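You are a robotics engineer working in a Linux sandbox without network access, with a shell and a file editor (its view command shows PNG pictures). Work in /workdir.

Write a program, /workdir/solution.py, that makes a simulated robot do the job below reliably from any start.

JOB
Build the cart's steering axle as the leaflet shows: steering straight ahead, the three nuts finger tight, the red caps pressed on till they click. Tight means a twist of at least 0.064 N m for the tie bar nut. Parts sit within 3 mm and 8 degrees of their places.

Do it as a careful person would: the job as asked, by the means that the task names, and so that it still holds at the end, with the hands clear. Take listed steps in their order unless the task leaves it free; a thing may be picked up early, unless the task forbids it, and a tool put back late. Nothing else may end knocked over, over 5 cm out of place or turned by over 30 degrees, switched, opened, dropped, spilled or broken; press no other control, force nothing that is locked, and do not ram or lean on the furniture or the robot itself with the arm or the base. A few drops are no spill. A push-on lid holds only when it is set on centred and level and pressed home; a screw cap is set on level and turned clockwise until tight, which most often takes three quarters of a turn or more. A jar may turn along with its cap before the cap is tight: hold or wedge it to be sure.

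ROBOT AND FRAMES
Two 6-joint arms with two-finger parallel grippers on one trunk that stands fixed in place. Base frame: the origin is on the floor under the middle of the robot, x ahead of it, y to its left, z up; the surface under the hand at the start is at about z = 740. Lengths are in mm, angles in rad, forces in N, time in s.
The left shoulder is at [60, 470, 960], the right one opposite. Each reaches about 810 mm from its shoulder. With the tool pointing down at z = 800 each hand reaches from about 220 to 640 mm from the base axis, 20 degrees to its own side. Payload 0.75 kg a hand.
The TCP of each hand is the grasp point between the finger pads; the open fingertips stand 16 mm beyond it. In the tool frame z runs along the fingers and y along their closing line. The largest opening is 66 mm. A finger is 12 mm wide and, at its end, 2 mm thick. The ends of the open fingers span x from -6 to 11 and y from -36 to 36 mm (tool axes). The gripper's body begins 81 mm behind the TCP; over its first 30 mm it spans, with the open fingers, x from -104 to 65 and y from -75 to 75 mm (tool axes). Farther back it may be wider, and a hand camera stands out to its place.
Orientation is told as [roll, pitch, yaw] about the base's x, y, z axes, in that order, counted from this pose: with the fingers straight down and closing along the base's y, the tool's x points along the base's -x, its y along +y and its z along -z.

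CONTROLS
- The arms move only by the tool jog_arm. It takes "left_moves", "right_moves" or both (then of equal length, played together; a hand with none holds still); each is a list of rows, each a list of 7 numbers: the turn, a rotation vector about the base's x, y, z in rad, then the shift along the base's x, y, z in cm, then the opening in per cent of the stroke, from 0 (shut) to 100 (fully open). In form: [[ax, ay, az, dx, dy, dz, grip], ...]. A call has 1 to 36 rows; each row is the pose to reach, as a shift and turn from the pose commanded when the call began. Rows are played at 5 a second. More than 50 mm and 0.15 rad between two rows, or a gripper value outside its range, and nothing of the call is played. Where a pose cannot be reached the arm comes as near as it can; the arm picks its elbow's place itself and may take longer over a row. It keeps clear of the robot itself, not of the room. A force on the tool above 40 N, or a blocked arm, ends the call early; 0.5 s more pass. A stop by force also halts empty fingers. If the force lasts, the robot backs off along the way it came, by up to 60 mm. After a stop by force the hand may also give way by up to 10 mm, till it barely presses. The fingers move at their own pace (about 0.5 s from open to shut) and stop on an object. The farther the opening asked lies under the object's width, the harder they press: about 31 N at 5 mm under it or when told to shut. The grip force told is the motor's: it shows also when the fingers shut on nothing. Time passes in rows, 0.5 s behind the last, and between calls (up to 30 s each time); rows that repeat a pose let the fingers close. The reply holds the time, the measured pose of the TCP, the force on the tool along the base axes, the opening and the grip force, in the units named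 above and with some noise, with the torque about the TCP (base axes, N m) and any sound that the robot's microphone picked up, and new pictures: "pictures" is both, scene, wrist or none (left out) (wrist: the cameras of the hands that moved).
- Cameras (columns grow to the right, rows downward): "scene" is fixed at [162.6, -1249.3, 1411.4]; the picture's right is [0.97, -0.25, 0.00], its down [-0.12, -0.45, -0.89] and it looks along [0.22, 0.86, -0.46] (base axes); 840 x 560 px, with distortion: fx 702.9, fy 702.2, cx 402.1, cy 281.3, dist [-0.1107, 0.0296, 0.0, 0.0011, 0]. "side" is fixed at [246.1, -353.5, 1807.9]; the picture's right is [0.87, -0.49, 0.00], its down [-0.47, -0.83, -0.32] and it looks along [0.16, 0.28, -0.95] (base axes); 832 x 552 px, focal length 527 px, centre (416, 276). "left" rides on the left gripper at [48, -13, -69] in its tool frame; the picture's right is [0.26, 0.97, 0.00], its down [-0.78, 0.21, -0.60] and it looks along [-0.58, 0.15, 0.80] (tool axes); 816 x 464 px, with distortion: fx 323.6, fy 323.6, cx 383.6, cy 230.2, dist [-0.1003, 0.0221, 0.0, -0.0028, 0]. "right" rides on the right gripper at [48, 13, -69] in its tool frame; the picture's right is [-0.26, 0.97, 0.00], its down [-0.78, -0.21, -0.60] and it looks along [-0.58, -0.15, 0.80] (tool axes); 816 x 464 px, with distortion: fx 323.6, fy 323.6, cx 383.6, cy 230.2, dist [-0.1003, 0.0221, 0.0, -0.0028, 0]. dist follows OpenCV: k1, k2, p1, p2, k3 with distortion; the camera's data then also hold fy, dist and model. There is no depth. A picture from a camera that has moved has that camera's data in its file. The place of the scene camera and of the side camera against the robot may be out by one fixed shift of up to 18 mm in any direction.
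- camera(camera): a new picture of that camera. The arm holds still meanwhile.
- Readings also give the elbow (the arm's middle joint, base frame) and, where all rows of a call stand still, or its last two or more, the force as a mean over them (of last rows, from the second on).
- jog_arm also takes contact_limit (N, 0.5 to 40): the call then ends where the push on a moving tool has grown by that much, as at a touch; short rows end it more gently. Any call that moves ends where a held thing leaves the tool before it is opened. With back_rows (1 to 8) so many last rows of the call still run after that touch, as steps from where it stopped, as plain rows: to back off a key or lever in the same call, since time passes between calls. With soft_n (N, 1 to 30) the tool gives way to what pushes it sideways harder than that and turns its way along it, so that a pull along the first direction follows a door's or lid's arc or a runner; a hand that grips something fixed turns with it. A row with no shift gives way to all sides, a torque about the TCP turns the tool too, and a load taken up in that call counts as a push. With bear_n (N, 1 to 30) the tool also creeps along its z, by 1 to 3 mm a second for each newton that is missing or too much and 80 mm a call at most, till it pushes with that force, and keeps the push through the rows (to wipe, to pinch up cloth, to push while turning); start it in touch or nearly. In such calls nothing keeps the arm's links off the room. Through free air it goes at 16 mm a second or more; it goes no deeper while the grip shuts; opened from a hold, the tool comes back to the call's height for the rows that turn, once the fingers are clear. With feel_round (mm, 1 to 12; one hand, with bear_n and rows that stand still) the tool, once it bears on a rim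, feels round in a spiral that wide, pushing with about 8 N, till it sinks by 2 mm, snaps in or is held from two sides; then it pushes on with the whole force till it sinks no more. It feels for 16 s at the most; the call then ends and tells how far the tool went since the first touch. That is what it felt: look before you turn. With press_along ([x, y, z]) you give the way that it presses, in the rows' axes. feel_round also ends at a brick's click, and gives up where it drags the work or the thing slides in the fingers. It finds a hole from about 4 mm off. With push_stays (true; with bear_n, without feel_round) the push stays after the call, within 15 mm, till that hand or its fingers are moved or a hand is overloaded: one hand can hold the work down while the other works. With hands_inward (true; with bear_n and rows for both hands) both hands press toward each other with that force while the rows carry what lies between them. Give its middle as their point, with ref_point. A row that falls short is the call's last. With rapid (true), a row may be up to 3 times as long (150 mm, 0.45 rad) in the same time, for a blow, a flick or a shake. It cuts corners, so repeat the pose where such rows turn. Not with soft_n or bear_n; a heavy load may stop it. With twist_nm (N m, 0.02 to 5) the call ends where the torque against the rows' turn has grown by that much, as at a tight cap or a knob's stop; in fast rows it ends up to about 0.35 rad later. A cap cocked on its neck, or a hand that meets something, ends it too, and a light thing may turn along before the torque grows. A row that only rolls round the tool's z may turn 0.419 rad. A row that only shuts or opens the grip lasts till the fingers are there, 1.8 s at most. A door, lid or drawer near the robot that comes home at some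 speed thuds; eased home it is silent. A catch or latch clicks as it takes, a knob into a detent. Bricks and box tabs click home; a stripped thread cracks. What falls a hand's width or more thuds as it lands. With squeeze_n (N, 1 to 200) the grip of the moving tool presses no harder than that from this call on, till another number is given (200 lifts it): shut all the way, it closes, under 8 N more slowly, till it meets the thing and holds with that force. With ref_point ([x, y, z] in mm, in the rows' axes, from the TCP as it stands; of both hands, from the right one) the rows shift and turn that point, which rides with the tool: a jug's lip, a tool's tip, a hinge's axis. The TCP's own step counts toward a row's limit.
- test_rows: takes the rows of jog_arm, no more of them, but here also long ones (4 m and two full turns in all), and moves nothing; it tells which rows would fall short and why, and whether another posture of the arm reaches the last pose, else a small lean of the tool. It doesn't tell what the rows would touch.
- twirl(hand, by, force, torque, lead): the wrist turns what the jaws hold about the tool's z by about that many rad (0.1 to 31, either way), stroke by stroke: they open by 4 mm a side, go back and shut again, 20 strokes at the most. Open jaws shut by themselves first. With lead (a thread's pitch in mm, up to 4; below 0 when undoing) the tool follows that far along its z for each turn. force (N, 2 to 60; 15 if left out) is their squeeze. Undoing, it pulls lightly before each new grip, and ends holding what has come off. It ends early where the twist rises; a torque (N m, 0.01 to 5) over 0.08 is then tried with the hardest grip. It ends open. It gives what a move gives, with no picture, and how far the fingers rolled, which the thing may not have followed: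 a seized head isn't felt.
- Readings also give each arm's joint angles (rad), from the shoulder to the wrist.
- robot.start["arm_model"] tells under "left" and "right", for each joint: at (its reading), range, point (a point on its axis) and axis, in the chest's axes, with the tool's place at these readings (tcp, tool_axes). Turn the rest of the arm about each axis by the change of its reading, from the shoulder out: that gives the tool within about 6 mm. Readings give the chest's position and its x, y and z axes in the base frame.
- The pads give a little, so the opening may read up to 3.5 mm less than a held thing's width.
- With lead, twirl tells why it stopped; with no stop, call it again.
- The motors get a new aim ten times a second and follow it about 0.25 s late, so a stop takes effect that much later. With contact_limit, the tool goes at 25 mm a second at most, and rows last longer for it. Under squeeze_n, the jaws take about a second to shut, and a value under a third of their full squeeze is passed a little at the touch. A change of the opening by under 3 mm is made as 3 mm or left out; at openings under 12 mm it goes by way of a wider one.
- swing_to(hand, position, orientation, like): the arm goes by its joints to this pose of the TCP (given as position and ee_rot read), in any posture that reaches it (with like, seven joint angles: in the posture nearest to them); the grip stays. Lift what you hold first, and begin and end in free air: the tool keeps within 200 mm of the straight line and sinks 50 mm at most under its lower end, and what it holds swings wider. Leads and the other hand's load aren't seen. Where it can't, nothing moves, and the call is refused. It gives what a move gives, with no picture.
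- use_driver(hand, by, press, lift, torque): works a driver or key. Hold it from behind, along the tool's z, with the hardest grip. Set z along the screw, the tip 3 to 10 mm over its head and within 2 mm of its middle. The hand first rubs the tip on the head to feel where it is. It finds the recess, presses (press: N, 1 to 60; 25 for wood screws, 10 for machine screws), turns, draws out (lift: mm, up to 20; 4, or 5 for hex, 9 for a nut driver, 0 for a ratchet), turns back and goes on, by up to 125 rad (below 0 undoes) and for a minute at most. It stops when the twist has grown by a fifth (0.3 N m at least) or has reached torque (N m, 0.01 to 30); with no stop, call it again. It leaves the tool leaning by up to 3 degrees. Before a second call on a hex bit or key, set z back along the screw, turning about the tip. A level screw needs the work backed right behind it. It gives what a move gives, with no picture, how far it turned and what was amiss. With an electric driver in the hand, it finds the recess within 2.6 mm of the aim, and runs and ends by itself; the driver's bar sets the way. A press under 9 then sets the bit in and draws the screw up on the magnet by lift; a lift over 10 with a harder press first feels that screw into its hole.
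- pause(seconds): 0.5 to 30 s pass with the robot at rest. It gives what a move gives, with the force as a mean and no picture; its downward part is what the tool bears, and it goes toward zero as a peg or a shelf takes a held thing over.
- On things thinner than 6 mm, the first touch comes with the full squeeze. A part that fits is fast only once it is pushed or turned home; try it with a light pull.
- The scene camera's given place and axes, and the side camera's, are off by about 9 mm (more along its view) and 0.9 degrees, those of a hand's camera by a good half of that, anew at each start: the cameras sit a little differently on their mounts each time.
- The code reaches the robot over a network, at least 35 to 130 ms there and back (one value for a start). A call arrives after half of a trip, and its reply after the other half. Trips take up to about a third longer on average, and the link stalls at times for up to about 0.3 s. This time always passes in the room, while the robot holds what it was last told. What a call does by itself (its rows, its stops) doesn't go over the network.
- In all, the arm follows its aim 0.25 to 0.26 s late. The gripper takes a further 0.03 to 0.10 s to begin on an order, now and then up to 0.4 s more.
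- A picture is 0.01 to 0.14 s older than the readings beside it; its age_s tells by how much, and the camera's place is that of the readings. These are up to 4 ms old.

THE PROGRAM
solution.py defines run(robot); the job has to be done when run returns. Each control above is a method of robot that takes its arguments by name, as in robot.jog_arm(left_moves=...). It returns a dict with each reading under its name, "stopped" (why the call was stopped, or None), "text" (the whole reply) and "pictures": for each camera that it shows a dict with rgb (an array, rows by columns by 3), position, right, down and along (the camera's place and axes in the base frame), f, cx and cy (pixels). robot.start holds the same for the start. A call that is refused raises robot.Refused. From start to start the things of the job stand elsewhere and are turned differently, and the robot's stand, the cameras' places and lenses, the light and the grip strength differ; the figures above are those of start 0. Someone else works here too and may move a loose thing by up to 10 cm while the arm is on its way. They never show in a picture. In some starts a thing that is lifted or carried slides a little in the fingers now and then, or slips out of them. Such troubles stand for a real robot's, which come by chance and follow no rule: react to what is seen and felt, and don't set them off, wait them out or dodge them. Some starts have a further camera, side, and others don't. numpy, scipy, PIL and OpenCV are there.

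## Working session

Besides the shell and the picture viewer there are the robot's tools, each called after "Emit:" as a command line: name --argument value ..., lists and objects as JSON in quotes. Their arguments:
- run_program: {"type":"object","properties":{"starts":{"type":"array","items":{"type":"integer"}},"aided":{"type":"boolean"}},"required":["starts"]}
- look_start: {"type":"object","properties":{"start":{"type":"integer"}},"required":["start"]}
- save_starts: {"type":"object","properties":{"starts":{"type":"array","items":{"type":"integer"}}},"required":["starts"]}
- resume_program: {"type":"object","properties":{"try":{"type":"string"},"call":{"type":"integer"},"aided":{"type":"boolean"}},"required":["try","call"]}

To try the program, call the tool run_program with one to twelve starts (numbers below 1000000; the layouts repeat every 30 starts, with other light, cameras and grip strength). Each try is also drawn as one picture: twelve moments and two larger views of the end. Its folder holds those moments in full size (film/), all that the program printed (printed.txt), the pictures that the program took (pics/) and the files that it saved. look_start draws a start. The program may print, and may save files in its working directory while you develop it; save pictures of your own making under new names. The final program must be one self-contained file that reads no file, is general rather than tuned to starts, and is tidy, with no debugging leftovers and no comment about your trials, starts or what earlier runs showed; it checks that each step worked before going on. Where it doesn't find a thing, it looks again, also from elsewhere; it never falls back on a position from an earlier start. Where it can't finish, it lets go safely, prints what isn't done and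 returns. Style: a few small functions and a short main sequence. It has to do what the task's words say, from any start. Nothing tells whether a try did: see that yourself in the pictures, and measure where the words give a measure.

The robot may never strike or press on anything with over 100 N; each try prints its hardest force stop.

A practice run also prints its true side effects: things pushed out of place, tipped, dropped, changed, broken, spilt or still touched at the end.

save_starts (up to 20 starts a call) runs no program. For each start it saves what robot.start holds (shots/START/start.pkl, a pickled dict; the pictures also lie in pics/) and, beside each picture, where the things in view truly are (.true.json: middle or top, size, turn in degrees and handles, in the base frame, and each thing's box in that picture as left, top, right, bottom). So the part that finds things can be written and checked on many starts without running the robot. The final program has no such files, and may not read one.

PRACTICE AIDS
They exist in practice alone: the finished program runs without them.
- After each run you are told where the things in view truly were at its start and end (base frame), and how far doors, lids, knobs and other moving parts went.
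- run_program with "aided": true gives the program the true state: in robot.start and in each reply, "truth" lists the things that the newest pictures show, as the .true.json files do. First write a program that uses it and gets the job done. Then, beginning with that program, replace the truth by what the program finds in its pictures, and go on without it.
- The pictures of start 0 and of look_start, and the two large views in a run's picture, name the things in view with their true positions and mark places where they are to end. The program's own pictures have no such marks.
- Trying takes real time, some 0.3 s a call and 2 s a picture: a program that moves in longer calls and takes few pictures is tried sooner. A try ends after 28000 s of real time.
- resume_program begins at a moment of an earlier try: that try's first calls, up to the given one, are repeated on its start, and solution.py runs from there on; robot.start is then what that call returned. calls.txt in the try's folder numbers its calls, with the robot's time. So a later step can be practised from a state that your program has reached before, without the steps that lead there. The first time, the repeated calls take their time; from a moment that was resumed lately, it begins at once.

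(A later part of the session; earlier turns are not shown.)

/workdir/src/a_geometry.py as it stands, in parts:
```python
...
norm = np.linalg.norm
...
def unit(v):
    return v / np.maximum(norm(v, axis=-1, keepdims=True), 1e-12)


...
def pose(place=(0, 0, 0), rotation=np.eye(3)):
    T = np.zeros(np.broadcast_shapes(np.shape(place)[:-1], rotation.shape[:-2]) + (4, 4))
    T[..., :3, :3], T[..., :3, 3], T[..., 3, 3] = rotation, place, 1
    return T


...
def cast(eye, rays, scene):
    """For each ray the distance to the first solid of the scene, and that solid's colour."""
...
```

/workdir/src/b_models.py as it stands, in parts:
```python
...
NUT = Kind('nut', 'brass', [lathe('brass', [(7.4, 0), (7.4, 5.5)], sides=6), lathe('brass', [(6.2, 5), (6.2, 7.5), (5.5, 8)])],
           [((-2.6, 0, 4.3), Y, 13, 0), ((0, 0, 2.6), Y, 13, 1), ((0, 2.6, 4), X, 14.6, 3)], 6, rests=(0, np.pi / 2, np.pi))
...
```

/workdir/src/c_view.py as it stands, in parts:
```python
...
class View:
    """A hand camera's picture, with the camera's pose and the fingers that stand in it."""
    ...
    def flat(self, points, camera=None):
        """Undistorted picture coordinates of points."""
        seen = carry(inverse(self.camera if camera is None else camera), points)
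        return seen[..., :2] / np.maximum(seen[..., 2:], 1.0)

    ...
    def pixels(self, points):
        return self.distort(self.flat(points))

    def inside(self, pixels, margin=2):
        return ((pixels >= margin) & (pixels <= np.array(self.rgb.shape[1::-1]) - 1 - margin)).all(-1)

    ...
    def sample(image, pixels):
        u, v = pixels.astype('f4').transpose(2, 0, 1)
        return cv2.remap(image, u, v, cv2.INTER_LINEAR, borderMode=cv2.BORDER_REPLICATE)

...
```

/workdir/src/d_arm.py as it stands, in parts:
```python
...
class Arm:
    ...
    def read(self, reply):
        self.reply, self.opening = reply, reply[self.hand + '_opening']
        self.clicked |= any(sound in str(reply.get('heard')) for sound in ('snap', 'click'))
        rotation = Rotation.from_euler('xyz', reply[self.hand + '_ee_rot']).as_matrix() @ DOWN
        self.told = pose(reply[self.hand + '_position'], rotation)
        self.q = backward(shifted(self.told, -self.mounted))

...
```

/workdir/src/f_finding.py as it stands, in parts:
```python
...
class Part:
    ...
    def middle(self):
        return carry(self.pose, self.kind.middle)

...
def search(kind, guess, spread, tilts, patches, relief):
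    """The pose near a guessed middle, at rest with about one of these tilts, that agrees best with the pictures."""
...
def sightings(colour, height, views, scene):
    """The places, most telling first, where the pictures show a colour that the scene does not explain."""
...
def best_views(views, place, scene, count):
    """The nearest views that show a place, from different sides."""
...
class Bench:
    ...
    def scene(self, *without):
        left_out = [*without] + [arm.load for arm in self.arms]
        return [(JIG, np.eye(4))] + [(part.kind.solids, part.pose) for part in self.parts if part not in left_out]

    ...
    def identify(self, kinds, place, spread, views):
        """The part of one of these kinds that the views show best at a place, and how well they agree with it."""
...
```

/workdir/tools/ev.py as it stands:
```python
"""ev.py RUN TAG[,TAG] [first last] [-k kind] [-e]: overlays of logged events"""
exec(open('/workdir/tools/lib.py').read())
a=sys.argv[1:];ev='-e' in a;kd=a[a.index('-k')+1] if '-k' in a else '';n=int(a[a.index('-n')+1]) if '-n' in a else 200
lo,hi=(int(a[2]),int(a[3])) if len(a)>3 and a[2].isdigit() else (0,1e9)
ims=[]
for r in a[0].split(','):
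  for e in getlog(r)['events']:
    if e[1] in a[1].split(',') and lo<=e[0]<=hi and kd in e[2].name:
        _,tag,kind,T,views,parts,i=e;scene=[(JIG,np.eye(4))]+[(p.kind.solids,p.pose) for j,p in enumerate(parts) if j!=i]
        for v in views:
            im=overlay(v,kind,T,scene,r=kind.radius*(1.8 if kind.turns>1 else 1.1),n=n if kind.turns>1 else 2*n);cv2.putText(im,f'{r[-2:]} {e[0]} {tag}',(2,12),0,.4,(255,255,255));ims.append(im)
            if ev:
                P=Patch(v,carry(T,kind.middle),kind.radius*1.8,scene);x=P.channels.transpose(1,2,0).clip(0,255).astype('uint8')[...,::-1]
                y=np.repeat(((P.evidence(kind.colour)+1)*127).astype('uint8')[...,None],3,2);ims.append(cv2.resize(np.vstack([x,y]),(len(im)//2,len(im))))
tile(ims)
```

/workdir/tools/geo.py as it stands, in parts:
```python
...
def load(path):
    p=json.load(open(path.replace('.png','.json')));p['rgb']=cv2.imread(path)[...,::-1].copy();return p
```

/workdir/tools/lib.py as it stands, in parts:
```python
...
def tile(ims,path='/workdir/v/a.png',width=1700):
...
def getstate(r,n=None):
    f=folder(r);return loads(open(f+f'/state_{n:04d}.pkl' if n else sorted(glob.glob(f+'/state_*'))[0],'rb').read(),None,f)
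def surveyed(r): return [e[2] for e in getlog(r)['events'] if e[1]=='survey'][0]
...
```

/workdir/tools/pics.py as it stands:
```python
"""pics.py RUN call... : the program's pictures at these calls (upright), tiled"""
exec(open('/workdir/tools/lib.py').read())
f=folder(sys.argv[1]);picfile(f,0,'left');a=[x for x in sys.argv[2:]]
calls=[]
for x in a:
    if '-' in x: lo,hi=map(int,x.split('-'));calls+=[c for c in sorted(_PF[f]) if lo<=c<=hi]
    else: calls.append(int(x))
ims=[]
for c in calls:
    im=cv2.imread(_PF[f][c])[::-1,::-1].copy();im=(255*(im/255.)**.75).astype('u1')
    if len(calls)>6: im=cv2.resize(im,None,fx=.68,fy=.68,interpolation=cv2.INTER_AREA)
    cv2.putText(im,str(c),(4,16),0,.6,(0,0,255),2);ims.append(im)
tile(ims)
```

```bash
cd /workdir; sed -n 66,160p src/f_finding.py; cat src/c_view.py | sed -n 1,75p
```

```text
        pixels = view.pixels(points).reshape(self.SIZE, -1, 2)
        self.inside = view.inside(pixels) & (norm(view.flat(points), axis=1) < 1.8).reshape(self.SIZE, -1)
        self.stretch = norm(points - view.eye, axis=1).reshape(self.SIZE, -1) / self.distance
        self.channels, self.images, self.wood = view.colours(pixels), {}, np.isin(self.met, list(WOOD_COLOURS))
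        around = self.channels[:, self.wood & self.inside & (self.channels[0] > 50)]
        self.hue = np.median(around / around[0], 1) if around.shape[1] > 1000 else None

    def judged(self, colour):
        """The channels as a colour's test needs them: evened for glare and shade on the wood round about, which it may resemble."""
        if self.hue is None or colour not in WOOD_HUES:
            return self.channels
        channels = self.channels * (WOOD_HUES[colour] / self.hue).clip(0.8, 1.35)[:, None, None]
        mirrored = (colour in ('white', 'rim')) & ndimage.binary_erosion(self.wood, iterations=3)
        return channels * np.where(mirrored, (90 / channels[0].clip(20)).clip(1), 1)

    def evidence(self, colour):
        if colour not in self.images:
            image = TESTS[colour](*self.judged(colour)).clip(-1, 1)
            alike = np.isin(self.met, [colour, 'paper', 'hand', 'mirror', ''] + LOOKALIKES.get(colour, []))
            image = np.where(cv2.dilate(alike.astype('u1'), disc(1.5 * self.scale)), image.clip(None, 0), image)
            closed = cv2.morphologyEx((image > 0).astype('u1'), cv2.MORPH_CLOSE, disc(self.scale * (6 if colour == 'brass' else 1)))
            image = np.where(ndimage.binary_fill_holes(closed), image.clip(0.7), image)
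            self.images[colour] = cv2.GaussianBlur(image.astype('f4'), (0, 0), 0.8)
        return self.images[colour]

    def project(self, points):
        """The cells that points fall on, and whether they can be seen."""
        local = (points - self.eye) @ self.axes.T
        cells = (local[..., :2] * (self.distance * self.scale / (-local[..., 2:]).clip(1)) + self.SIZE / 2).astype(int)
        within = ((cells >= 0) & (cells < self.SIZE)).all(-1)
        cells = tuple(np.moveaxis(cells.clip(0, self.SIZE - 1), -1, 0))
        return cells, within & self.inside[cells] & (self.far[cells] > self.stretch[cells] * -local[..., 2] - 8)

    def vote(self, colour, points, areas):
        """The evidence over the area that each set of surface patches covers, and that area."""
        cells, seen = self.project(points)
        covered = (areas @ self.axes[2]).clip(0)
        if colour in ('white', 'rim'):
            covered *= (unit(areas)[..., 2] * 2 + (0.7 if colour == 'white' else -0.3)).clip(0, 1)
        return (self.evidence(colour)[cells] * seen * covered).sum(-1), (covered * np.where(seen, 1, 0.3)).sum(-1)


def agreement(kind, poses, patches):
    """For each pose, the area over which the pictures agree with a part's colours less that where they do not, and its area."""
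    total = np.zeros((2, len(poses)))
    for colour, points, areas in kind.marks:
        points, areas = carry(poses, points), areas @ np.swapaxes(poses[:, :3, :3], 1, 2)
        total += np.sum([patch.vote(colour, points, areas) for patch in patches], 0)
    return total


def posed(kind, middles, rotations):
    return pose(middles - rotations @ kind.middle, rotations)


def rested(kind, poses, relief):
    return shifted(poses, -relief.clearance(carry(poses, kind.skin))[..., None] * Z)


def search(kind, guess, spread, tilts, patches, relief):
    """The pose near a guessed middle, at rest with about one of these tilts, that agrees best with the pictures."""
    random, count = np.random.default_rng(0), 500 if kind.turns > 1 else 2500
    first, last = random.uniform(-np.pi, np.pi, (2, count)) * (0.07 if kind is LEAFLET else 1)
    rotations = Rotation.from_euler('ZYZ', np.c_[first, random.choice(tilts, count), last]).as_matrix()
    poses = rested(kind, posed(kind, guess + random.normal(0, spread / 2, (count, 3)), rotations), relief)
    shift, angle, free = spread / 3, 0.35, Z if len(tilts) == 1 else 1
    for _ in range(9):
        overlap, area = agreement(kind, poses, patches)
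        afloat = abs(relief.clearance(carry(poses, kind.skin)))
        best = poses[np.argsort(0.025 * afloat.clip(0, 8) * area.mean() - overlap)[:20]]
        shift, angle, children = shift * 0.7, angle * 0.72, best[(random.random(200) ** 2 * 20).astype(int)]
        middles = carry(children, [kind.middle])[:, 0] + random.normal(0, shift, (200, 3)) * (1, 1, 0.5)
        children = posed(kind, middles, turn(random.normal(0, angle, (200, 3)) * free) @ children[:, :3, :3])
        floating = 0 if len(tilts) == 1 else 80
        poses = np.concatenate([best, children[:floating], rested(kind, children[floating:], relief)])
    return best[0]


def fit_edges(bodies, views, scene, spread, reaches):
    """Fits the values that place some bodies to their edges. Gives the values and the share of the edges that fits."""
    values = np.zeros(len(spread))
    for reach in reaches:
        placed = bodies(values)
        edges = [(view, rank, view.edges(*body, scene + placed, reach)) for view in views for rank, body in enumerate(placed)]

        def misses(values):
            placed = bodies(values)
            return np.concatenate([view.misses(found, placed[rank][1]) for view, rank, found in edges])
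        values = solve(misses, values, 0, np.maximum(spread, 1e-4), max(reach / 3, 0.6), 5)[0]
    return values, np.exp(-misses(values) ** 2).sum() / max(sum(len(found[0]) for *_, found in edges), 12)


def refine(kind, T, views, scene, spread, reaches, frame=None):
    """Fits a part's pose, free by a spread of shifts and turns in a frame. Gives it and the share of its edges that fits."""
    frame = pose(carry(T, kind.middle)) if frame is None else frame

# ---------------------------------------------------------------- pictures

class View:
    """A hand camera's picture, with the camera's pose and the fingers that stand in it."""

    def __init__(self, picture, q, opening, mount):
        self.rgb, self.q, self.opening, self.mount = picture['rgb'], q, opening, mount
        self.camera, self.tool, self.fingers, self.gain = None, None, [], None
        self.focal = np.array([picture['f'], picture.get('fy', picture['f'])])
        self.centre = np.array([picture['cx'], picture['cy']]) - 0.5
        self.dist = np.array(picture.get('dist', np.zeros(5)), float)
        self.smooth = cv2.GaussianBlur(self.rgb, (0, 0), 0.9)

    @property
    def eye(self):
        return self.camera[:3, 3]

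    def flat(self, points, camera=None):
        """Undistorted picture coordinates of points."""
        seen = carry(inverse(self.camera if camera is None else camera), points)
        return seen[..., :2] / np.maximum(seen[..., 2:], 1.0)

    def distort(self, flat):
        k1, k2, p1, p2, k3 = self.dist
        x, y = flat[..., 0], flat[..., 1]
        r = np.minimum(x * x + y * y, 3.5)
        gain = 1 + r * (k1 + r * (k2 + r * k3))
        bent = np.stack([x * gain + 2 * p1 * x * y + p2 * (r + 2 * x * x),
                         y * gain + 2 * p2 * x * y + p1 * (r + 2 * y * y)], -1)
        return bent * self.focal + self.centre

    def pixels(self, points):
        return self.distort(self.flat(points))

    def inside(self, pixels, margin=2):
        return ((pixels >= margin) & (pixels <= np.array(self.rgb.shape[1::-1]) - 1 - margin)).all(-1)

    def aims_near(self, place):
        return angle_between(place - self.eye, self.tool[:3, :3] @ (-0.25, 0, 0.96)) < 0.45

    def rays(self, flat):
        return unit(np.c_[flat, np.ones(len(flat))] @ self.camera[:3, :3].T)

    def linear(self):
        return (8000 * cv2.GaussianBlur((self.rgb * self.balance() / 200) ** 1.6, (0, 0), 0.7)).clip(0, 65535).astype('u2')

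    def signal(self, colour, pixels):
        """At a grid of pixels, a value that falls at the outline of things of this colour."""
        return SIGNALS[colour][0](*self.sample(self.linear, pixels).transpose(2, 0, 1) / 8000)

    def colours(self, pixels):
        """The balanced red, green and blue at a grid of pixels."""
        return (self.sample(self.smooth, pixels) * self.balance()).transpose(2, 0, 1)

    def share(self, points, *colours):
        """The share of a grid of points that show one of these colours."""
        channels = self.colours(self.pixels(points))
        return np.any([TESTS[colour](*channels) > 0 for colour in colours], 0).mean()

    def balance(self):
        """The gains that give the wood its usual colour."""
        if self.gain is None:
            flat = np.mgrid[-1.2:1.3:0.06, -0.7:0.7:0.05].reshape(2, -1).T
            flat = flat[self.inside(self.distort(flat))]
            met = cast(self.eye, self.rays(flat), [(JIG[:2], np.eye(4))] + self.fingers)[1]
            wood = 'board' if (met == 'board').sum() > 60 else 'table'
            u, v = self.distort(flat[met == wood]).astype(int).T
            colours = self.rgb[v, u].astype('f4')
            lit = colours[colours[:, 1] >= np.median(colours[:, 1])] if len(colours) > 30 else [WOOD_COLOURS[wood]]
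            self.gain = (WOOD_COLOURS[wood] / np.maximum(np.median(lit, 0), 20)).astype('f4')
        return self.gain

    def edges(self, solids, T, scene, reach):
```

```bash
cd /workdir; python3 tools/ev.py 028_start30,028_start49 examine 700 1200 -k nut -n 200 >/dev/null 2>&1; python3 tools/pics.py 028_start49 0 >/dev/null 2>&1 || true; python3 tools/ev.py 028_start30,028_start49 examine 700 1200 -k nut -n 180; ls -la v/a.png
```

```text
-rw-r--r-- 1 agent agent 1683580 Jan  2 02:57 v/a.png
```

View /workdir/v/a.png

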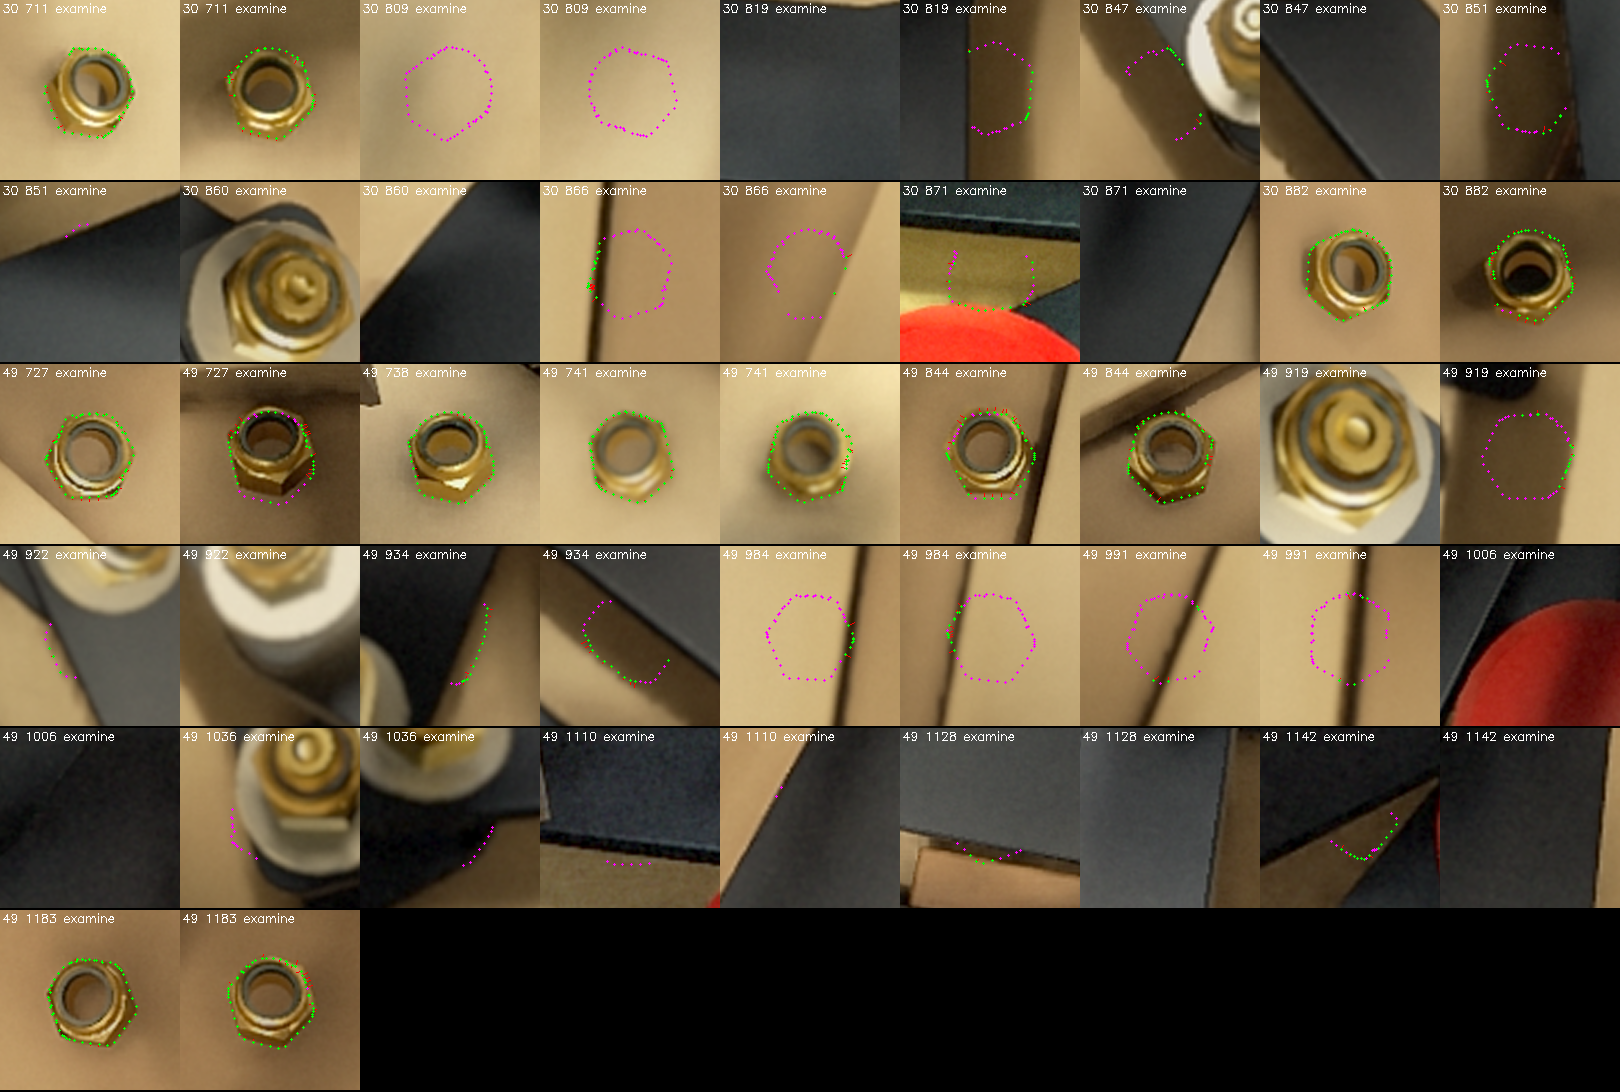

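```bash
cd /workdir; cat tools/stock.py; sed -n 70,120p tools/lib.py; sed -n 75,145p src/c_view.py
```

```text
"""stock.py RUN...: redo take_stock on logged survey views; saves v/stock_N.pkl; compares with the truth"""
exec(open('/workdir/tools/lib.py').read())
NAME={'thrust collar':COLLAR,'link spacer':SPACER,'kingpin cap':CAP,'tie bar nut':NUT,'tie bar washer':WASHER,'drawbar pin':DRAWBAR_PIN,'steering yoke':YOKE,'left steering knuckle':LEFT_KNUCKLE,'right steering knuckle':RIGHT_KNUCKLE,'steering tie bar':TIE_BAR}
for r in sys.argv[1:]:
    s=int(r.split('start')[1]);V=surveyed(r+'/' if 0 else r);b=getstate(r);b.parts=b.parts[:1];b.views=V;b.find_leaflet();out=[]
    say=lambda *a:out.append(a)
    t=time.time();doubt=[p for k in b.missing() for p in b.find(k,V)];open(f'v/stock_{s}.pkl','wb').write(dumps(b))
    print(r,'%.0fs'%(time.time()-t),'missing',[k.name for k in b.missing()])
    print('   doubtful',[(p.kind.name[-6:],p.middle[:2].round().tolist()) for p in doubt],'nuts',[p.middle[:2].round().tolist() for p in b.of(NUT)])
    for t in truth(s):
        k=NAME.get(t['name'])
        if k:
            p=min(b.of(k),key=lambda p:norm(p.middle-t['p']),default=None)
            if p is None or norm((p.middle-t['p'])[:2])>(5 if k.turns>1 else 22): print('   NOT',t['name'],t['p'],t.get('tilt'))
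            elif abs(np.degrees(p.tilt)-(min(t.get('tilt',0),180-t.get('tilt',0)) if k.even else t.get('tilt',0)))>20: print('   TILT',t['name'],t['p'],t.get('tilt'),round(np.degrees(p.tilt)))
    im=cv2.warpAffine((255*((v.rgb*v.balance()).clip(0,255)/255)**.7).astype('uint8')[...,::-1],M,(n,n),flags=cv2.INTER_CUBIC|cv2.WARP_INVERSE_MAP)
    own,nn,pl,f=v.edges(kind.solids,T,scene+[(kind.solids,T)],reach);to=lambda a:tuple(((M[:,2]-a)/k).round().astype(int))
    for a,b,g in zip(v.pixels(carry(T,own)),v.distort(pl),f):
        if g: cv2.line(im,to(a),to(b),(0,0,255))
        cv2.circle(im,to(a),1,(0,255,0) if g else (255,0,255),-1)
    return im
exec(open('/workdir/tools/hooks.py').read().replace('CALL0','0'))
def folder(r): return sorted(glob.glob(f'/workdir/runs/{r}*'),key=lambda p:(len(p),p))[0]
def getlog(r):
    f=folder(r);L=loads(open(f+'/log.pkl','rb').read(),None,f);L['events']=[loads(e,None,f) for e in L['events']];return L
def getstate(r,n=None):
    f=folder(r);return loads(open(f+f'/state_{n:04d}.pkl' if n else sorted(glob.glob(f+'/state_*'))[0],'rb').read(),None,f)
def surveyed(r): return [e[2] for e in getlog(r)['events'] if e[1]=='survey'][0]
_PF={}
def picfile(f,call,hand):
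    if f not in _PF:
        L=loads(open(f+'/log.pkl','rb').read(),None,f);cs=[c[0] for c in L['calls'] if c[1]=='camera' or 'pictures' in c[2]]
        fs=[p for p in sorted(glob.glob(f+'/pics/*.png'),key=lambda p:int(os.path.basename(p).split('_')[0])) if 'left' in p or 'right' in p]
        _PF[f]=dict(zip(cs[::-1],fs[::-1]))
    return _PF[f].get(call,f+f'/pics/000_{hand}.png')
def joints_log(r,hand,a,b):
    L=getlog(r);arm=[x for x in getstate(r).arms if x.hand==hand][0];out=[]
    for n,name,k,o in L['calls']:
        arm.read(o);out.append((n,k,arm.q.copy(),arm.tool(),o))
    return arm,[x for x in out if a<=x[0]<=b]
def commands_log(r,hand):
    arm,J=joints_log(r,hand,0,1e9);cmd=forward([a for a in getstate(r).arms if a.hand==hand][0].command);out=[]
    for n,k,q,T,o in J:
        if hand+'_moves' in k:
            C=backward(np.array([pose(cmd[:3,3]+np.array(r[3:6])*10,turn(r[:3])@cmd[:3,:3]) for r in k[hand+'_moves']]));cmd=forward(C[-1])
            if o['stopped']: cmd=forward(q)
            out.append((n,C,q,T,o))
    return arm,out
    def edges(self, solids, T, scene, reach):
        """Looks for a body's silhouette within so many pixels of where it is expected.

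        Gives the visible silhouette points in the body's frame, their normals and the edges' places
        in undistorted coordinates, and whether an edge was found.
        """
        eye = carry(inverse(T), self.eye)
        outlines = [solid.outline(eye) for solid in solids]
        own, tangents = (np.vstack([outline[i] for outline in outlines]) for i in (0, 1))
        colours = np.repeat([solid.colour for solid in solids], [len(outline[0]) for outline in outlines])
        points, pixel = carry(T, own), 1 / self.focal[0]
        flat = self.flat(points)
        along = unit(self.flat(carry(T, own + 0.1 * tangents)) - flat)
        normals = np.c_[-along[:, 1], along[:, 0]]
        keep = self.inside(self.distort(flat), 4) & np.isin(colours, [*SIGNALS, *GLOSSY]) & (norm(flat, axis=1) < 1.8)
        own, points, flat, along, normals, colours = (a[keep] for a in (own, points, flat, along, normals, colours))
        probes = np.vstack([flat + normals * pixel * d for d in (-0.3, 1.0, 3.0)])
        far, met = (a.reshape(3, -1) for a in cast(self.eye, self.rays(probes), scene + self.fingers))
        distance = norm(points - self.eye, axis=1)
        keep = (far[0] > distance - np.where(np.isin(colours, GLOSSY), 1.7, 4)) & (met[0] == colours) & (far[1:] > distance - 12).all(0)
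        colours = np.array([signal_for(colour, set(behind)) for colour, *behind in zip(colours, *met[1:])], 'U8')
        keep &= colours != ''
        own, flat, along, normals, colours = (a[keep] for a in (own, flat, along, normals, colours))
        steps = np.arange(-reach - 1.5, reach + 1.6, 0.5)
        offset, found = np.zeros(len(own)), np.zeros(len(own), bool)
        for colour in set(colours):
            rows = np.flatnonzero(colours == colour)
            line = flat[rows, None] + normals[rows, None] * steps[:, None] * pixel
            profile = np.mean([self.signal(colour, self.distort(line + along[rows, None] * d * pixel)) for d in (-1, 0, 1)], 0)
            offset[rows], found[rows] = steepest_fall(profile, steps, reach)
        return own, normals, flat + normals * offset[:, None] * pixel, found

    @staticmethod
    def sample(image, pixels):
        u, v = pixels.astype('f4').transpose(2, 0, 1)
        return cv2.remap(image, u, v, cv2.INTER_LINEAR, borderMode=cv2.BORDER_REPLICATE)

    def misses(self, edges, T, camera=None):
        """How many pixels the found edges lie from the body's outline at this pose."""
        own, normals, places, found = edges
        return ((self.flat(carry(T, own), camera) - places) * normals).sum(1)[found] * self.focal[0]


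def signal_for(colour, backgrounds):
    """The name of the signal that shows the outline of a colour against these backgrounds, if there is one."""
    return next((name for name in [colour] + ['any'] * (colour in GLOSSY) if name in SIGNALS and backgrounds <= SIGNALS[name][1]), '')


def steepest_fall(profiles, steps, reach):
    """Where each profile falls most steeply, with a liking for the middle, and whether that is an edge."""
    fall, at = profiles[:, :-4] - profiles[:, 4:], steps[2:-2]
    rows = np.arange(len(fall))
    peaks = (fall[:, 1:-1] >= fall[:, :-2]) & (fall[:, 1:-1] > fall[:, 2:])
    best = 1 + (fall[:, 1:-1] * peaks / (1 + (at[1:-1] / reach) ** 2)).argmax(1)
    a, b, c = (fall[rows, best + i] for i in (-1, 0, 1))
    fine = np.clip(0.5 * (a - c) / np.minimum(a - 2 * b + c, -1e-6), -1, 1)
    return at[best] + 0.5 * fine, peaks[rows, best - 1] & (b > 1)


def solve(misses, start, mean, spread, scale, rounds=3):
    """Robust least squares on pixel misses, with a Gaussian prior. Gives the values and their covariance."""
    values, steps = np.array(start, float), np.diag(np.minimum(spread, 1.0) * 0.01)
    base = misses(values)
    slope = np.array([(misses(values + step) - base) / step.sum() for step in steps]).reshape(len(values), -1).T
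    for _ in range(rounds):
        miss = base + slope @ (values - start)
        weight = 1 / (1 + (miss / scale) ** 2) ** 2 / max(scale, 1.0) ** 2 / 2
        covariance = np.linalg.inv(slope.T @ (slope * weight[:, None]) + np.diag(spread ** -2.0))
        values = values - covariance @ (slope.T @ (weight * miss) + (values - mean) / spread ** 2)
    return values, covariance
```

```bash
cd /workdir; cat > /tmp/n1.py <<'E'
import re,glob,pickle,numpy as np,collections
T=collections.defaultdict(list)
for f in sorted(glob.glob('/workdir/runs/02[4678]_start*/printed.txt')):
    s=int(f.split('start')[1].split('/')[0])%30;L=open(f).read().split('\n');put=[]
    for i,l in enumerate(L):
        m=re.search(r'examine nut ([-0-9.]+) \[ *([-0-9.]+) +([-0-9.]+) +([-0-9.]+) *\]',l)
        if not m: continue
        sc,*p=map(float,m.groups());p=np.array(p)
        if 'set down' in L[i-1]: put.append(p);continue
        if sc>0.55 and p[2]<10 and 'plan' in L[i+1] and all(np.linalg.norm((p-q)[:2])>25 for q in put+T[s]) and 'tilt 0' in l: T[s].append(p)
for s in sorted(T): print(s,[p.round().astype(int).tolist() for p in T[s]])
pickle.dump(dict(T),open('/workdir/v/nuts.pkl','wb'))
E
python3 /tmp/n1.py
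```

```text
0 [[17, -505, -8], [6, -322, 4], [-18, -493, -8]]
1 [[10, -355, 4], [-120, -361, 4], [-129, -412, 4]]
2 [[10, -247, 4], [181, -325, 4], [-76, -318, 4]]
3 [[-127, -439, -8], [74, -308, 4], [11, -281, 4]]
4 [[-9, -313, 4]]
5 [[38, -280, 4], [33, -317, 4], [12, -239, 4]]
7 [[83, -387, 4], [10, -391, 4]]
8 [[-10, -335, 4], [-116, -473, -8], [143, -243, 4]]
9 [[-132, -235, 4], [2, -437, -8], [-70, -486, -8]]
11 [[156, -289, 4], [106, -358, 4], [65, -393, 4]]
12 [[-83, -260, 4], [166, -288, 4], [168, -445, -8]]
13 [[-39, -368, 4], [27, -366, 4], [-129, -411, 4]]
14 [[-75, -313, 4], [-1, -250, 4], [-88, -440, -8]]
15 [[58, -291, 4], [14, -304, 4], [-133, -309, 4]]
16 [[168, -242, 4], [124, -284, 4], [198, -324, -8]]
17 [[19, -371, 4], [148, -450, -8], [-2, -267, 4]]
18 [[76, -280, 4], [142, -241, 4]]
19 [[-103, -431, -8], [195, -295, -8], [-122, -505, -8]]
22 [[-104, -253, 4], [124, -245, 4]]
23 [[-33, -479, -8]]
24 [[-85, -337, 4], [9, -303, 4]]
25 [[-95, -409, 4], [174, -357, 4], [12, -231, 4]]
26 [[11, -249, 4], [-8, -321, 4], [-92, -294, 4]]
27 [[26, -389, 4], [52, -291, 4], [23, -322, 4]]
28 [[-3, -282, 4], [-6, -356, 4], [179, -330, 4]]
29 [[133, -440, -8], [-79, -289, 4], [83, -304, 4]]
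```

```bash
cd /workdir; cat > /tmp/n2.py <<'E'
exec(open('/workdir/tools/lib.py').read())
say=lambda *a:None
TN=pickle.load(open('/workdir/v/nuts.pkl','rb'))
for r in sys.argv[1:]:
    s=int(r.split('start')[1])%30;V=surveyed(r);b=getstate(r);b.parts=[p for p in b.parts if p.kind is not NUT];sc=b.scene()
    P=sightings('brass',5,V,sc);out=[]
    for p in TN.get(s,[]):
        d=norm((P-p)[:,:2],axis=1);k=int(d.argmin()) if len(d) and d.min()<12 else -1
        bv=best_views(V,p,sc,30)
        out.append(f'{p.round().astype(int).tolist()} rank {k} views {len(bv)} d {[int(norm(v.eye-p)) for v in bv[:3]]}')
    print(r,len(P),' | '.join(out),flush=True)
E
python3 /tmp/n2.py $(cd runs; ls -d 028_start* 027_start*) 2>&1 | cut -c1-230
```

```text
027_start11 28 [156, -289, 4] rank 0 views 12 d [267, 327, 294] | [106, -358, 4] rank 1 views 12 d [260, 269, 300] | [65, -393, 4] rank 2 views 8 d [272, 294, 307]
027_start15 22 [58, -291, 4] rank 0 views 11 d [236, 240, 270] | [14, -304, 4] rank 1 views 11 d [241, 252, 268] | [-133, -309, 4] rank 4 views 10 d [279, 280, 301]
027_start16 16 [168, -242, 4] rank 1 views 16 d [268, 298, 336] | [124, -284, 4] rank 0 views 12 d [249, 305, 328] | [198, -324, -8] rank 2 views 13 d [276, 326, 360]
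027_start18 48 [76, -280, 4] rank 0 views 12 d [238, 246, 309] | [142, -241, 4] rank 1 views 13 d [256, 274, 280]
027_start2 22 [10, -247, 4] rank 0 views 10 d [210, 251, 300] | [181, -325, 4] rank -1 views 12 d [282, 307, 352] | [-76, -318, 4] rank 1 views 5 d [271, 516, 528]
027_start20 17 
027_start21 23 
027_start23 21 [-33, -479, -8] rank 5 views 3 d [290, 369, 697]
027_start24 20 [-85, -337, 4] rank 1 views 7 d [265, 277, 306] | [9, -303, 4] rank 2 views 6 d [274, 324, 318]
027_start29 18 [133, -440, -8] rank 3 views 11 d [276, 289, 329] | [-79, -289, 4] rank 0 views 10 d [248, 271, 323] | [83, -304, 4] rank 1 views 10 d [253, 297, 300]
027_start3 16 [-127, -439, -8] rank 5 views 6 d [286, 397, 625] | [74, -308, 4] rank 1 views 9 d [289, 301, 318] | [11, -281, 4] rank 0 views 8 d [301, 319, 319]
027_start9 27 [-132, -235, 4] rank 0 views 8 d [227, 246, 299] | [2, -437, -8] rank 6 views 7 d [276, 289, 284] | [-70, -486, -8] rank 7 views 5 d [297, 327, 507]
028_start30 29 [17, -505, -8] rank 9 views 4 d [326, 499, 759] | [6, -322, 4] rank 0 views 10 d [256, 281, 325] | [-18, -493, -8] rank 8 views 4 d [282, 336, 748]
028_start33 15 [-127, -439, -8] rank 8 views 5 d [294, 626, 647] | [74, -308, 4] rank 1 views 9 d [304, 328, 333] | [11, -281, 4] rank 0 views 11 d [271, 296, 309]
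028_start36 17 
028_start38 14 [-10, -335, 4] rank 1 views 7 d [263, 287, 290] | [-116, -473, -8] rank 4 views 4 d [294, 400, 672] | [143, -243, 4] rank 0 views 12 d [257, 288, 390]
028_start40 8 
028_start42 20 [-83, -260, 4] rank 1 views 7 d [244, 249, 305] | [166, -288, 4] rank 0 views 12 d [262, 322, 327] | [168, -445, -8] rank 2 views 10 d [284, 296, 335]
028_start44 16 [-75, -313, 4] rank 0 views 9 d [278, 282, 300] | [-1, -250, 4] rank 1 views 9 d [253, 278, 299] | [-88, -440, -8] rank 2 views 7 d [276, 291, 381]
028_start47 21 [19, -371, 4] rank 0 views 12 d [265, 275, 266] | [148, -450, -8] rank 3 views 11 d [289, 304, 355] | [-2, -267, 4] rank 1 views 9 d [224, 286, 308]
028_start49 21 [-103, -431, -8] rank 3 views 6 d [272, 288, 352] | [195, -295, -8] rank 0 views 12 d [295, 340, 362] | [-122, -505, -8] rank -1 views 3 d [690, 710, 822]
028_start55 15 [-95, -409, 4] rank 2 views 6 d [244, 263, 590] | [174, -357, 4] rank 1 views 11 d [260, 336, 282] | [12, -231, 4] rank 0 views 10 d [192, 261, 267]
028_start57 19 [26, -389, 4] rank 2 views 8 d [265, 292, 269] | [52, -291, 4] rank 0 views 9 d [263, 270, 309] | [23, -322, 4] rank 1 views 10 d [257, 289, 278]
028_start58 23 [-3, -282, 4] rank 4 views 9 d [209, 281, 282] | [-6, -356, 4] rank 2 views 11 d [253, 273, 255] | [179, -330, 4] rank 3 views 9 d [277, 298, 339]
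```

```bash
cd /workdir; cat > /tmp/n3.py <<'E'
exec(open('/workdir/tools/lib.py').read())
say=lambda *a:None
G=np.mgrid[-180:261:10,-580:581:10,5:6].reshape(3,-1).T.astype(float);ims=[]
for r in sys.argv[1:]:
    V=surveyed(r);b=getstate(r);sc=b.scene();c=0
    for v in V:
        far=cast(v.eye,unit(G-v.eye),sc+v.fingers)[0];d=norm(G-v.eye,axis=1)
        c=c+(v.inside(v.pixels(G),12)&(norm(v.flat(G),axis=1)<1.5)&(far>d-15)&(d<400))
    im=np.array([[0,0,255],[0,160,255],[0,220,220],[0,200,0],[0,130,0]],'u1')[c.clip(0,4)].reshape(45,117,3)[::-1,::-1]
    im=cv2.resize(im,None,fx=7,fy=7,interpolation=0);cv2.rectangle(im,(int((585-419)*.7),int((265-184)*.7)),(int((585+419)*.7),int((265+134)*.7)),(255,255,255));cv2.putText(im,r,(5,15),0,.5,(255,255,255));ims.append(im)
tile(ims)
E
python3 /tmp/n3.py 028_start49 028_start30 028_start57 028_start42 027_start21 027_start23
```

```text
(no output)
```

View /workdir/v/a.png

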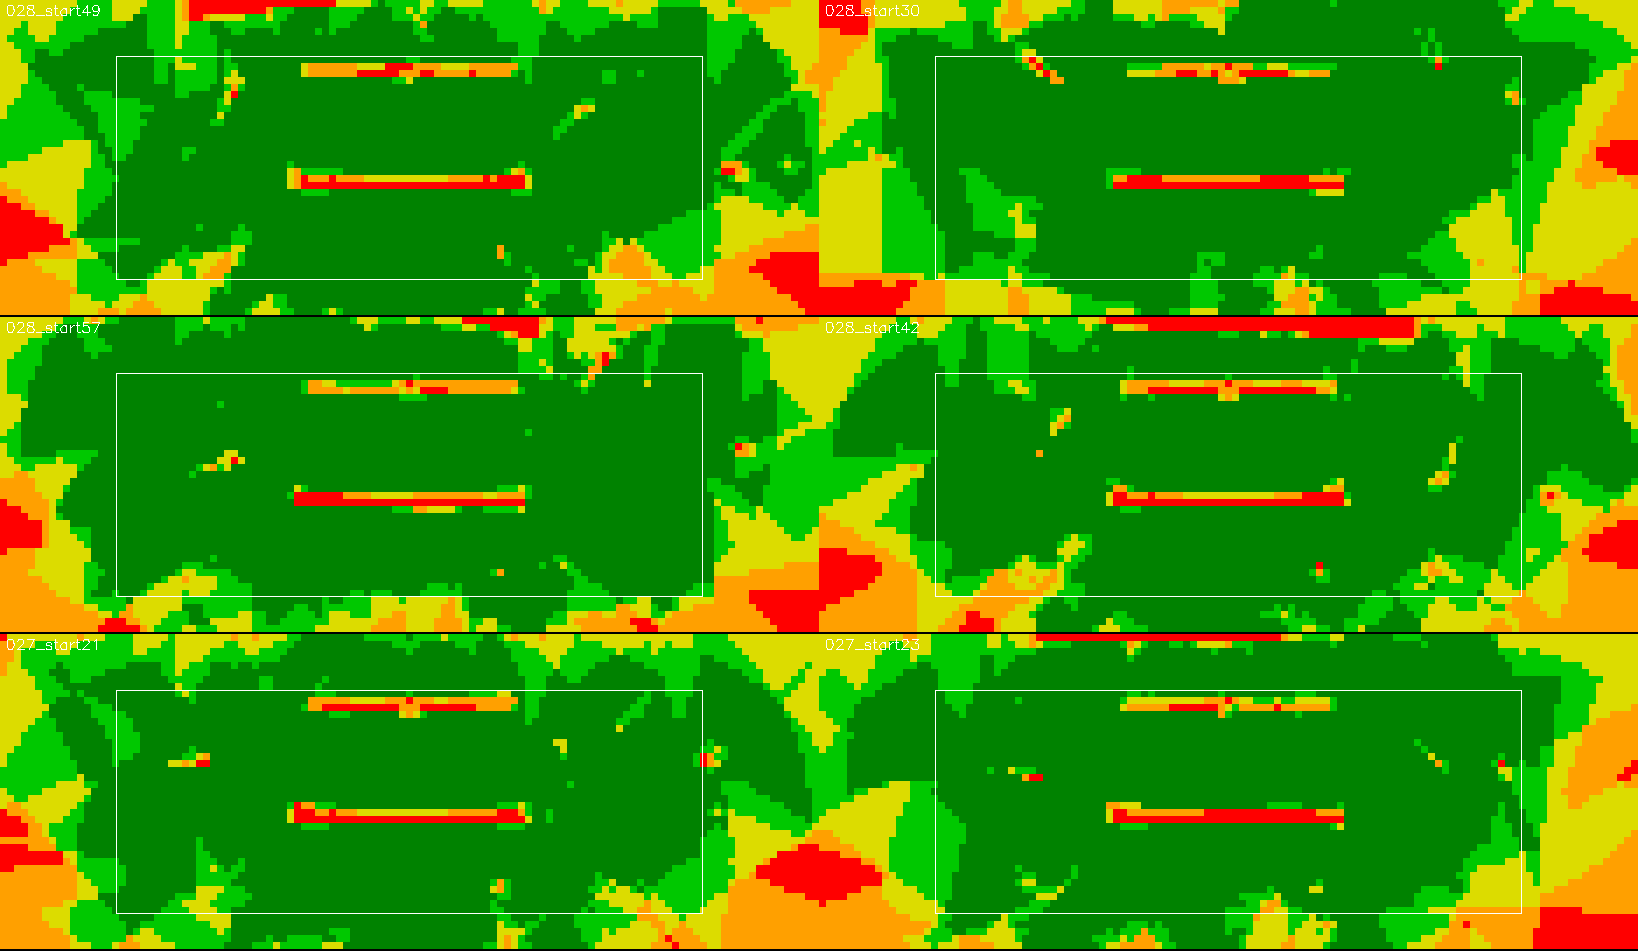

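```bash
cd /workdir; cat > /tmp/n4.py <<'E'
exec(open('/workdir/tools/lib.py').read())
say=lambda *a:None
TN=pickle.load(open('/workdir/v/nuts.pkl','rb'))
_r=refine;SH=[]
def refine(*a):
    o=_r(*a);SH.append(o);return o
def gloss(v):
    g=np.log(v.smooth[...,1].astype('f4')+12)
    return np.sqrt(cv2.cornerMinEigenVal(g,7,ksize=3).clip(0))
out=[]
for r in sys.argv[2:]:
    s=int(r.split('start')[1])%30;V=surveyed(r);b=getstate(r);b.parts=[p for p in b.parts if p.kind is not NUT];sc=b.scene()
    P=sightings('brass',5,V,sc)[:11];G={id(v):gloss(v) for v in V}
    for p in P:
        SH.clear();part,score=b.identify([NUT],p,12,V)
        if part is None: continue
        share=min(SH,key=lambda o:norm(o[0][:3,3]-part.pose[:3,3]))[1]
        true=any(norm((part.middle-q)[:2])<8 for q in TN.get(s,[]))
        bv=best_views(V,part.middle,sc,3);g=[float(np.median(View.sample(G[id(v)][...,None].repeat(3,2),v.pixels(part.middle+np.mgrid[-4:5:2,-4:5:2,0:1].reshape(3,-1).T)[None])[...,0])) for v in bv]
        out.append((r,part.middle.round(),true,score,share,g))
pickle.dump(out,open(sys.argv[1],'wb'))
E
(python3 /tmp/n4.py /tmp/o1.pkl 028_start30 028_start33 028_start38 028_start42 028_start44 028_start47 027_start11 027_start15 027_start18 027_start21 &  python3 /tmp/n4.py /tmp/o2.pkl 028_start49 028_start55 028_start57 028_start58 027_start2 027_start3 027_start9 027_start29 027_start23 027_start24; wait) 2>&1 | tail -5; python3 - <<'E'
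import pickle,numpy as np
o=pickle.load(open('/tmp/o1.pkl','rb'))+pickle.load(open('/tmp/o2.pkl','rb'))
print('TRUE');t=[x for x in o if x[2]]
for x in sorted(t,key=lambda x:x[4])[:14]: print(x[0],x[1],round(x[3],2),round(x[4],2),np.round(x[5],3))
print('gloss true',np.percentile([np.median(x[5]) for x in t if x[5]],[0,5,25,50]).round(3),'score',np.percentile([x[3] for x in t],[0,5,25,50]).round(2))
print('FALSE');f=[x for x in o if not x[2]]
for x in sorted(f,key=lambda x:-x[3])[:22]: print(x[0],x[1],round(x[3],2),round(x[4],2),np.round(x[5],3))
print('gloss false',np.percentile([np.median(x[5]) for x in f if x[5]],[50,75,90,95]).round(3),len(t),len(f))
E
```

```text
TRUE
027_start29 [ 133. -441.   -8.] 0.32 0.33 [0.075 0.108 0.191]
027_start29 [  81. -304.    4.] 0.52 0.34 [0.103 0.146 0.13 ]
027_start9 [   1. -435.   -6.] 0.29 0.41 [0.069 0.068 0.11 ]
027_start23 [ -33. -478.   -8.] 0.35 0.43 [0.104 0.197 0.116]
027_start9 [ -69. -482.   -6.] 0.45 0.45 [0.092 0.085 0.099]
027_start29 [ -80. -289.    4.] 0.57 0.45 [0.096 0.074 0.091]
028_start57 [  24. -388.    4.] 0.73 0.48 [0.119 0.118 0.173]
028_start33 [  73. -308.    4.] 0.53 0.48 [0.115 0.206 0.187]
027_start11 [  64. -393.    4.] 0.55 0.49 [0.191 0.115 0.172]
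027_start11 [ 155. -289.    4.] 0.74 0.5 [0.156 0.114 0.23 ]
028_start30 [  17. -504.   -8.] 0.65 0.5 [0.183 0.144 0.174]
027_start3 [  74. -308.    4.] 0.51 0.5 [0.123 0.106 0.164]
028_start47 [ 147. -449.   -8.] 0.77 0.51 [0.106 0.159 0.19 ]
027_start18 [  76. -279.    4.] 0.71 0.52 [0.075 0.076 0.192]
gloss true [0.069 0.083 0.094 0.114] score [0.22 0.3  0.52 0.65]
FALSE
027_start21 [ -91. -470.   -8.] 0.53 0.61 [0.122 0.167 0.223]
027_start23 [ 177. -234.    4.] 0.49 0.45 [0.081 0.208 0.129]
027_start24 [ -97. -425.   -5.] 0.37 0.74 [0.141 0.136 0.031]
027_start23 [  56. -465.   -8.] 0.3 0.4 [0.174 0.203 0.17 ]
028_start30 [ 149. -128.    4.] 0.22 0.29 [0.081 0.013 0.064]
027_start21 [  12. -478.   -8.] 0.22 0.49 [0.105 0.19  0.152]
028_start30 [144. -50.   7.] 0.21 0.34 [0.022 0.024 0.03 ]
027_start21 [ -76. -341.    4.] 0.14 0.75 [0.047 0.077 0.072]
027_start3 [133. -25.  16.] 0.1 0.18 [0.006 0.076 0.032]
027_start18 [ -84. -434.   -8.] 0.1 0.6 [0.086 0.019 0.045]
028_start57 [128. 102.  18.] 0.08 0.29 [0.131 0.09  0.112]
028_start33 [147. -62.   5.] 0.07 0.35 [0.028 0.022 0.026]
028_start49 [-126. -180.   51.] 0.04 0.02 [0.019 0.016 0.005]
027_start9 [131. -16.  18.] 0.02 0.21 [0.033 0.023 0.036]
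027_start29 [135.  56.  20.] 0.01 0.34 [0.016 0.015 0.039]
028_start30 [164.  70.  22.] 0.0 0.47 [0.01  0.009 0.006]
028_start30 [144. 100.  22.] 0.0 0.02 [0.012 0.02  0.016]
028_start33 [106. 131.   4.] 0.0 0.0 [0.004 0.005 0.003]
028_start33 [ -36. -309.    4.] 0.0 0.0 [0.005 0.004 0.006]
028_start38 [172.   5.  22.] 0.0 0.09 [0.009 0.008 0.006]
028_start42 [ -70. -265.    4.] 0.0 0.0 [0.005 0.007 0.006]
028_start42 [-148. -123.   -8.] 0.0 0.07 [0.006 0.006 0.011]
gloss false [0.017 0.037 0.092 0.134] 52 168
```

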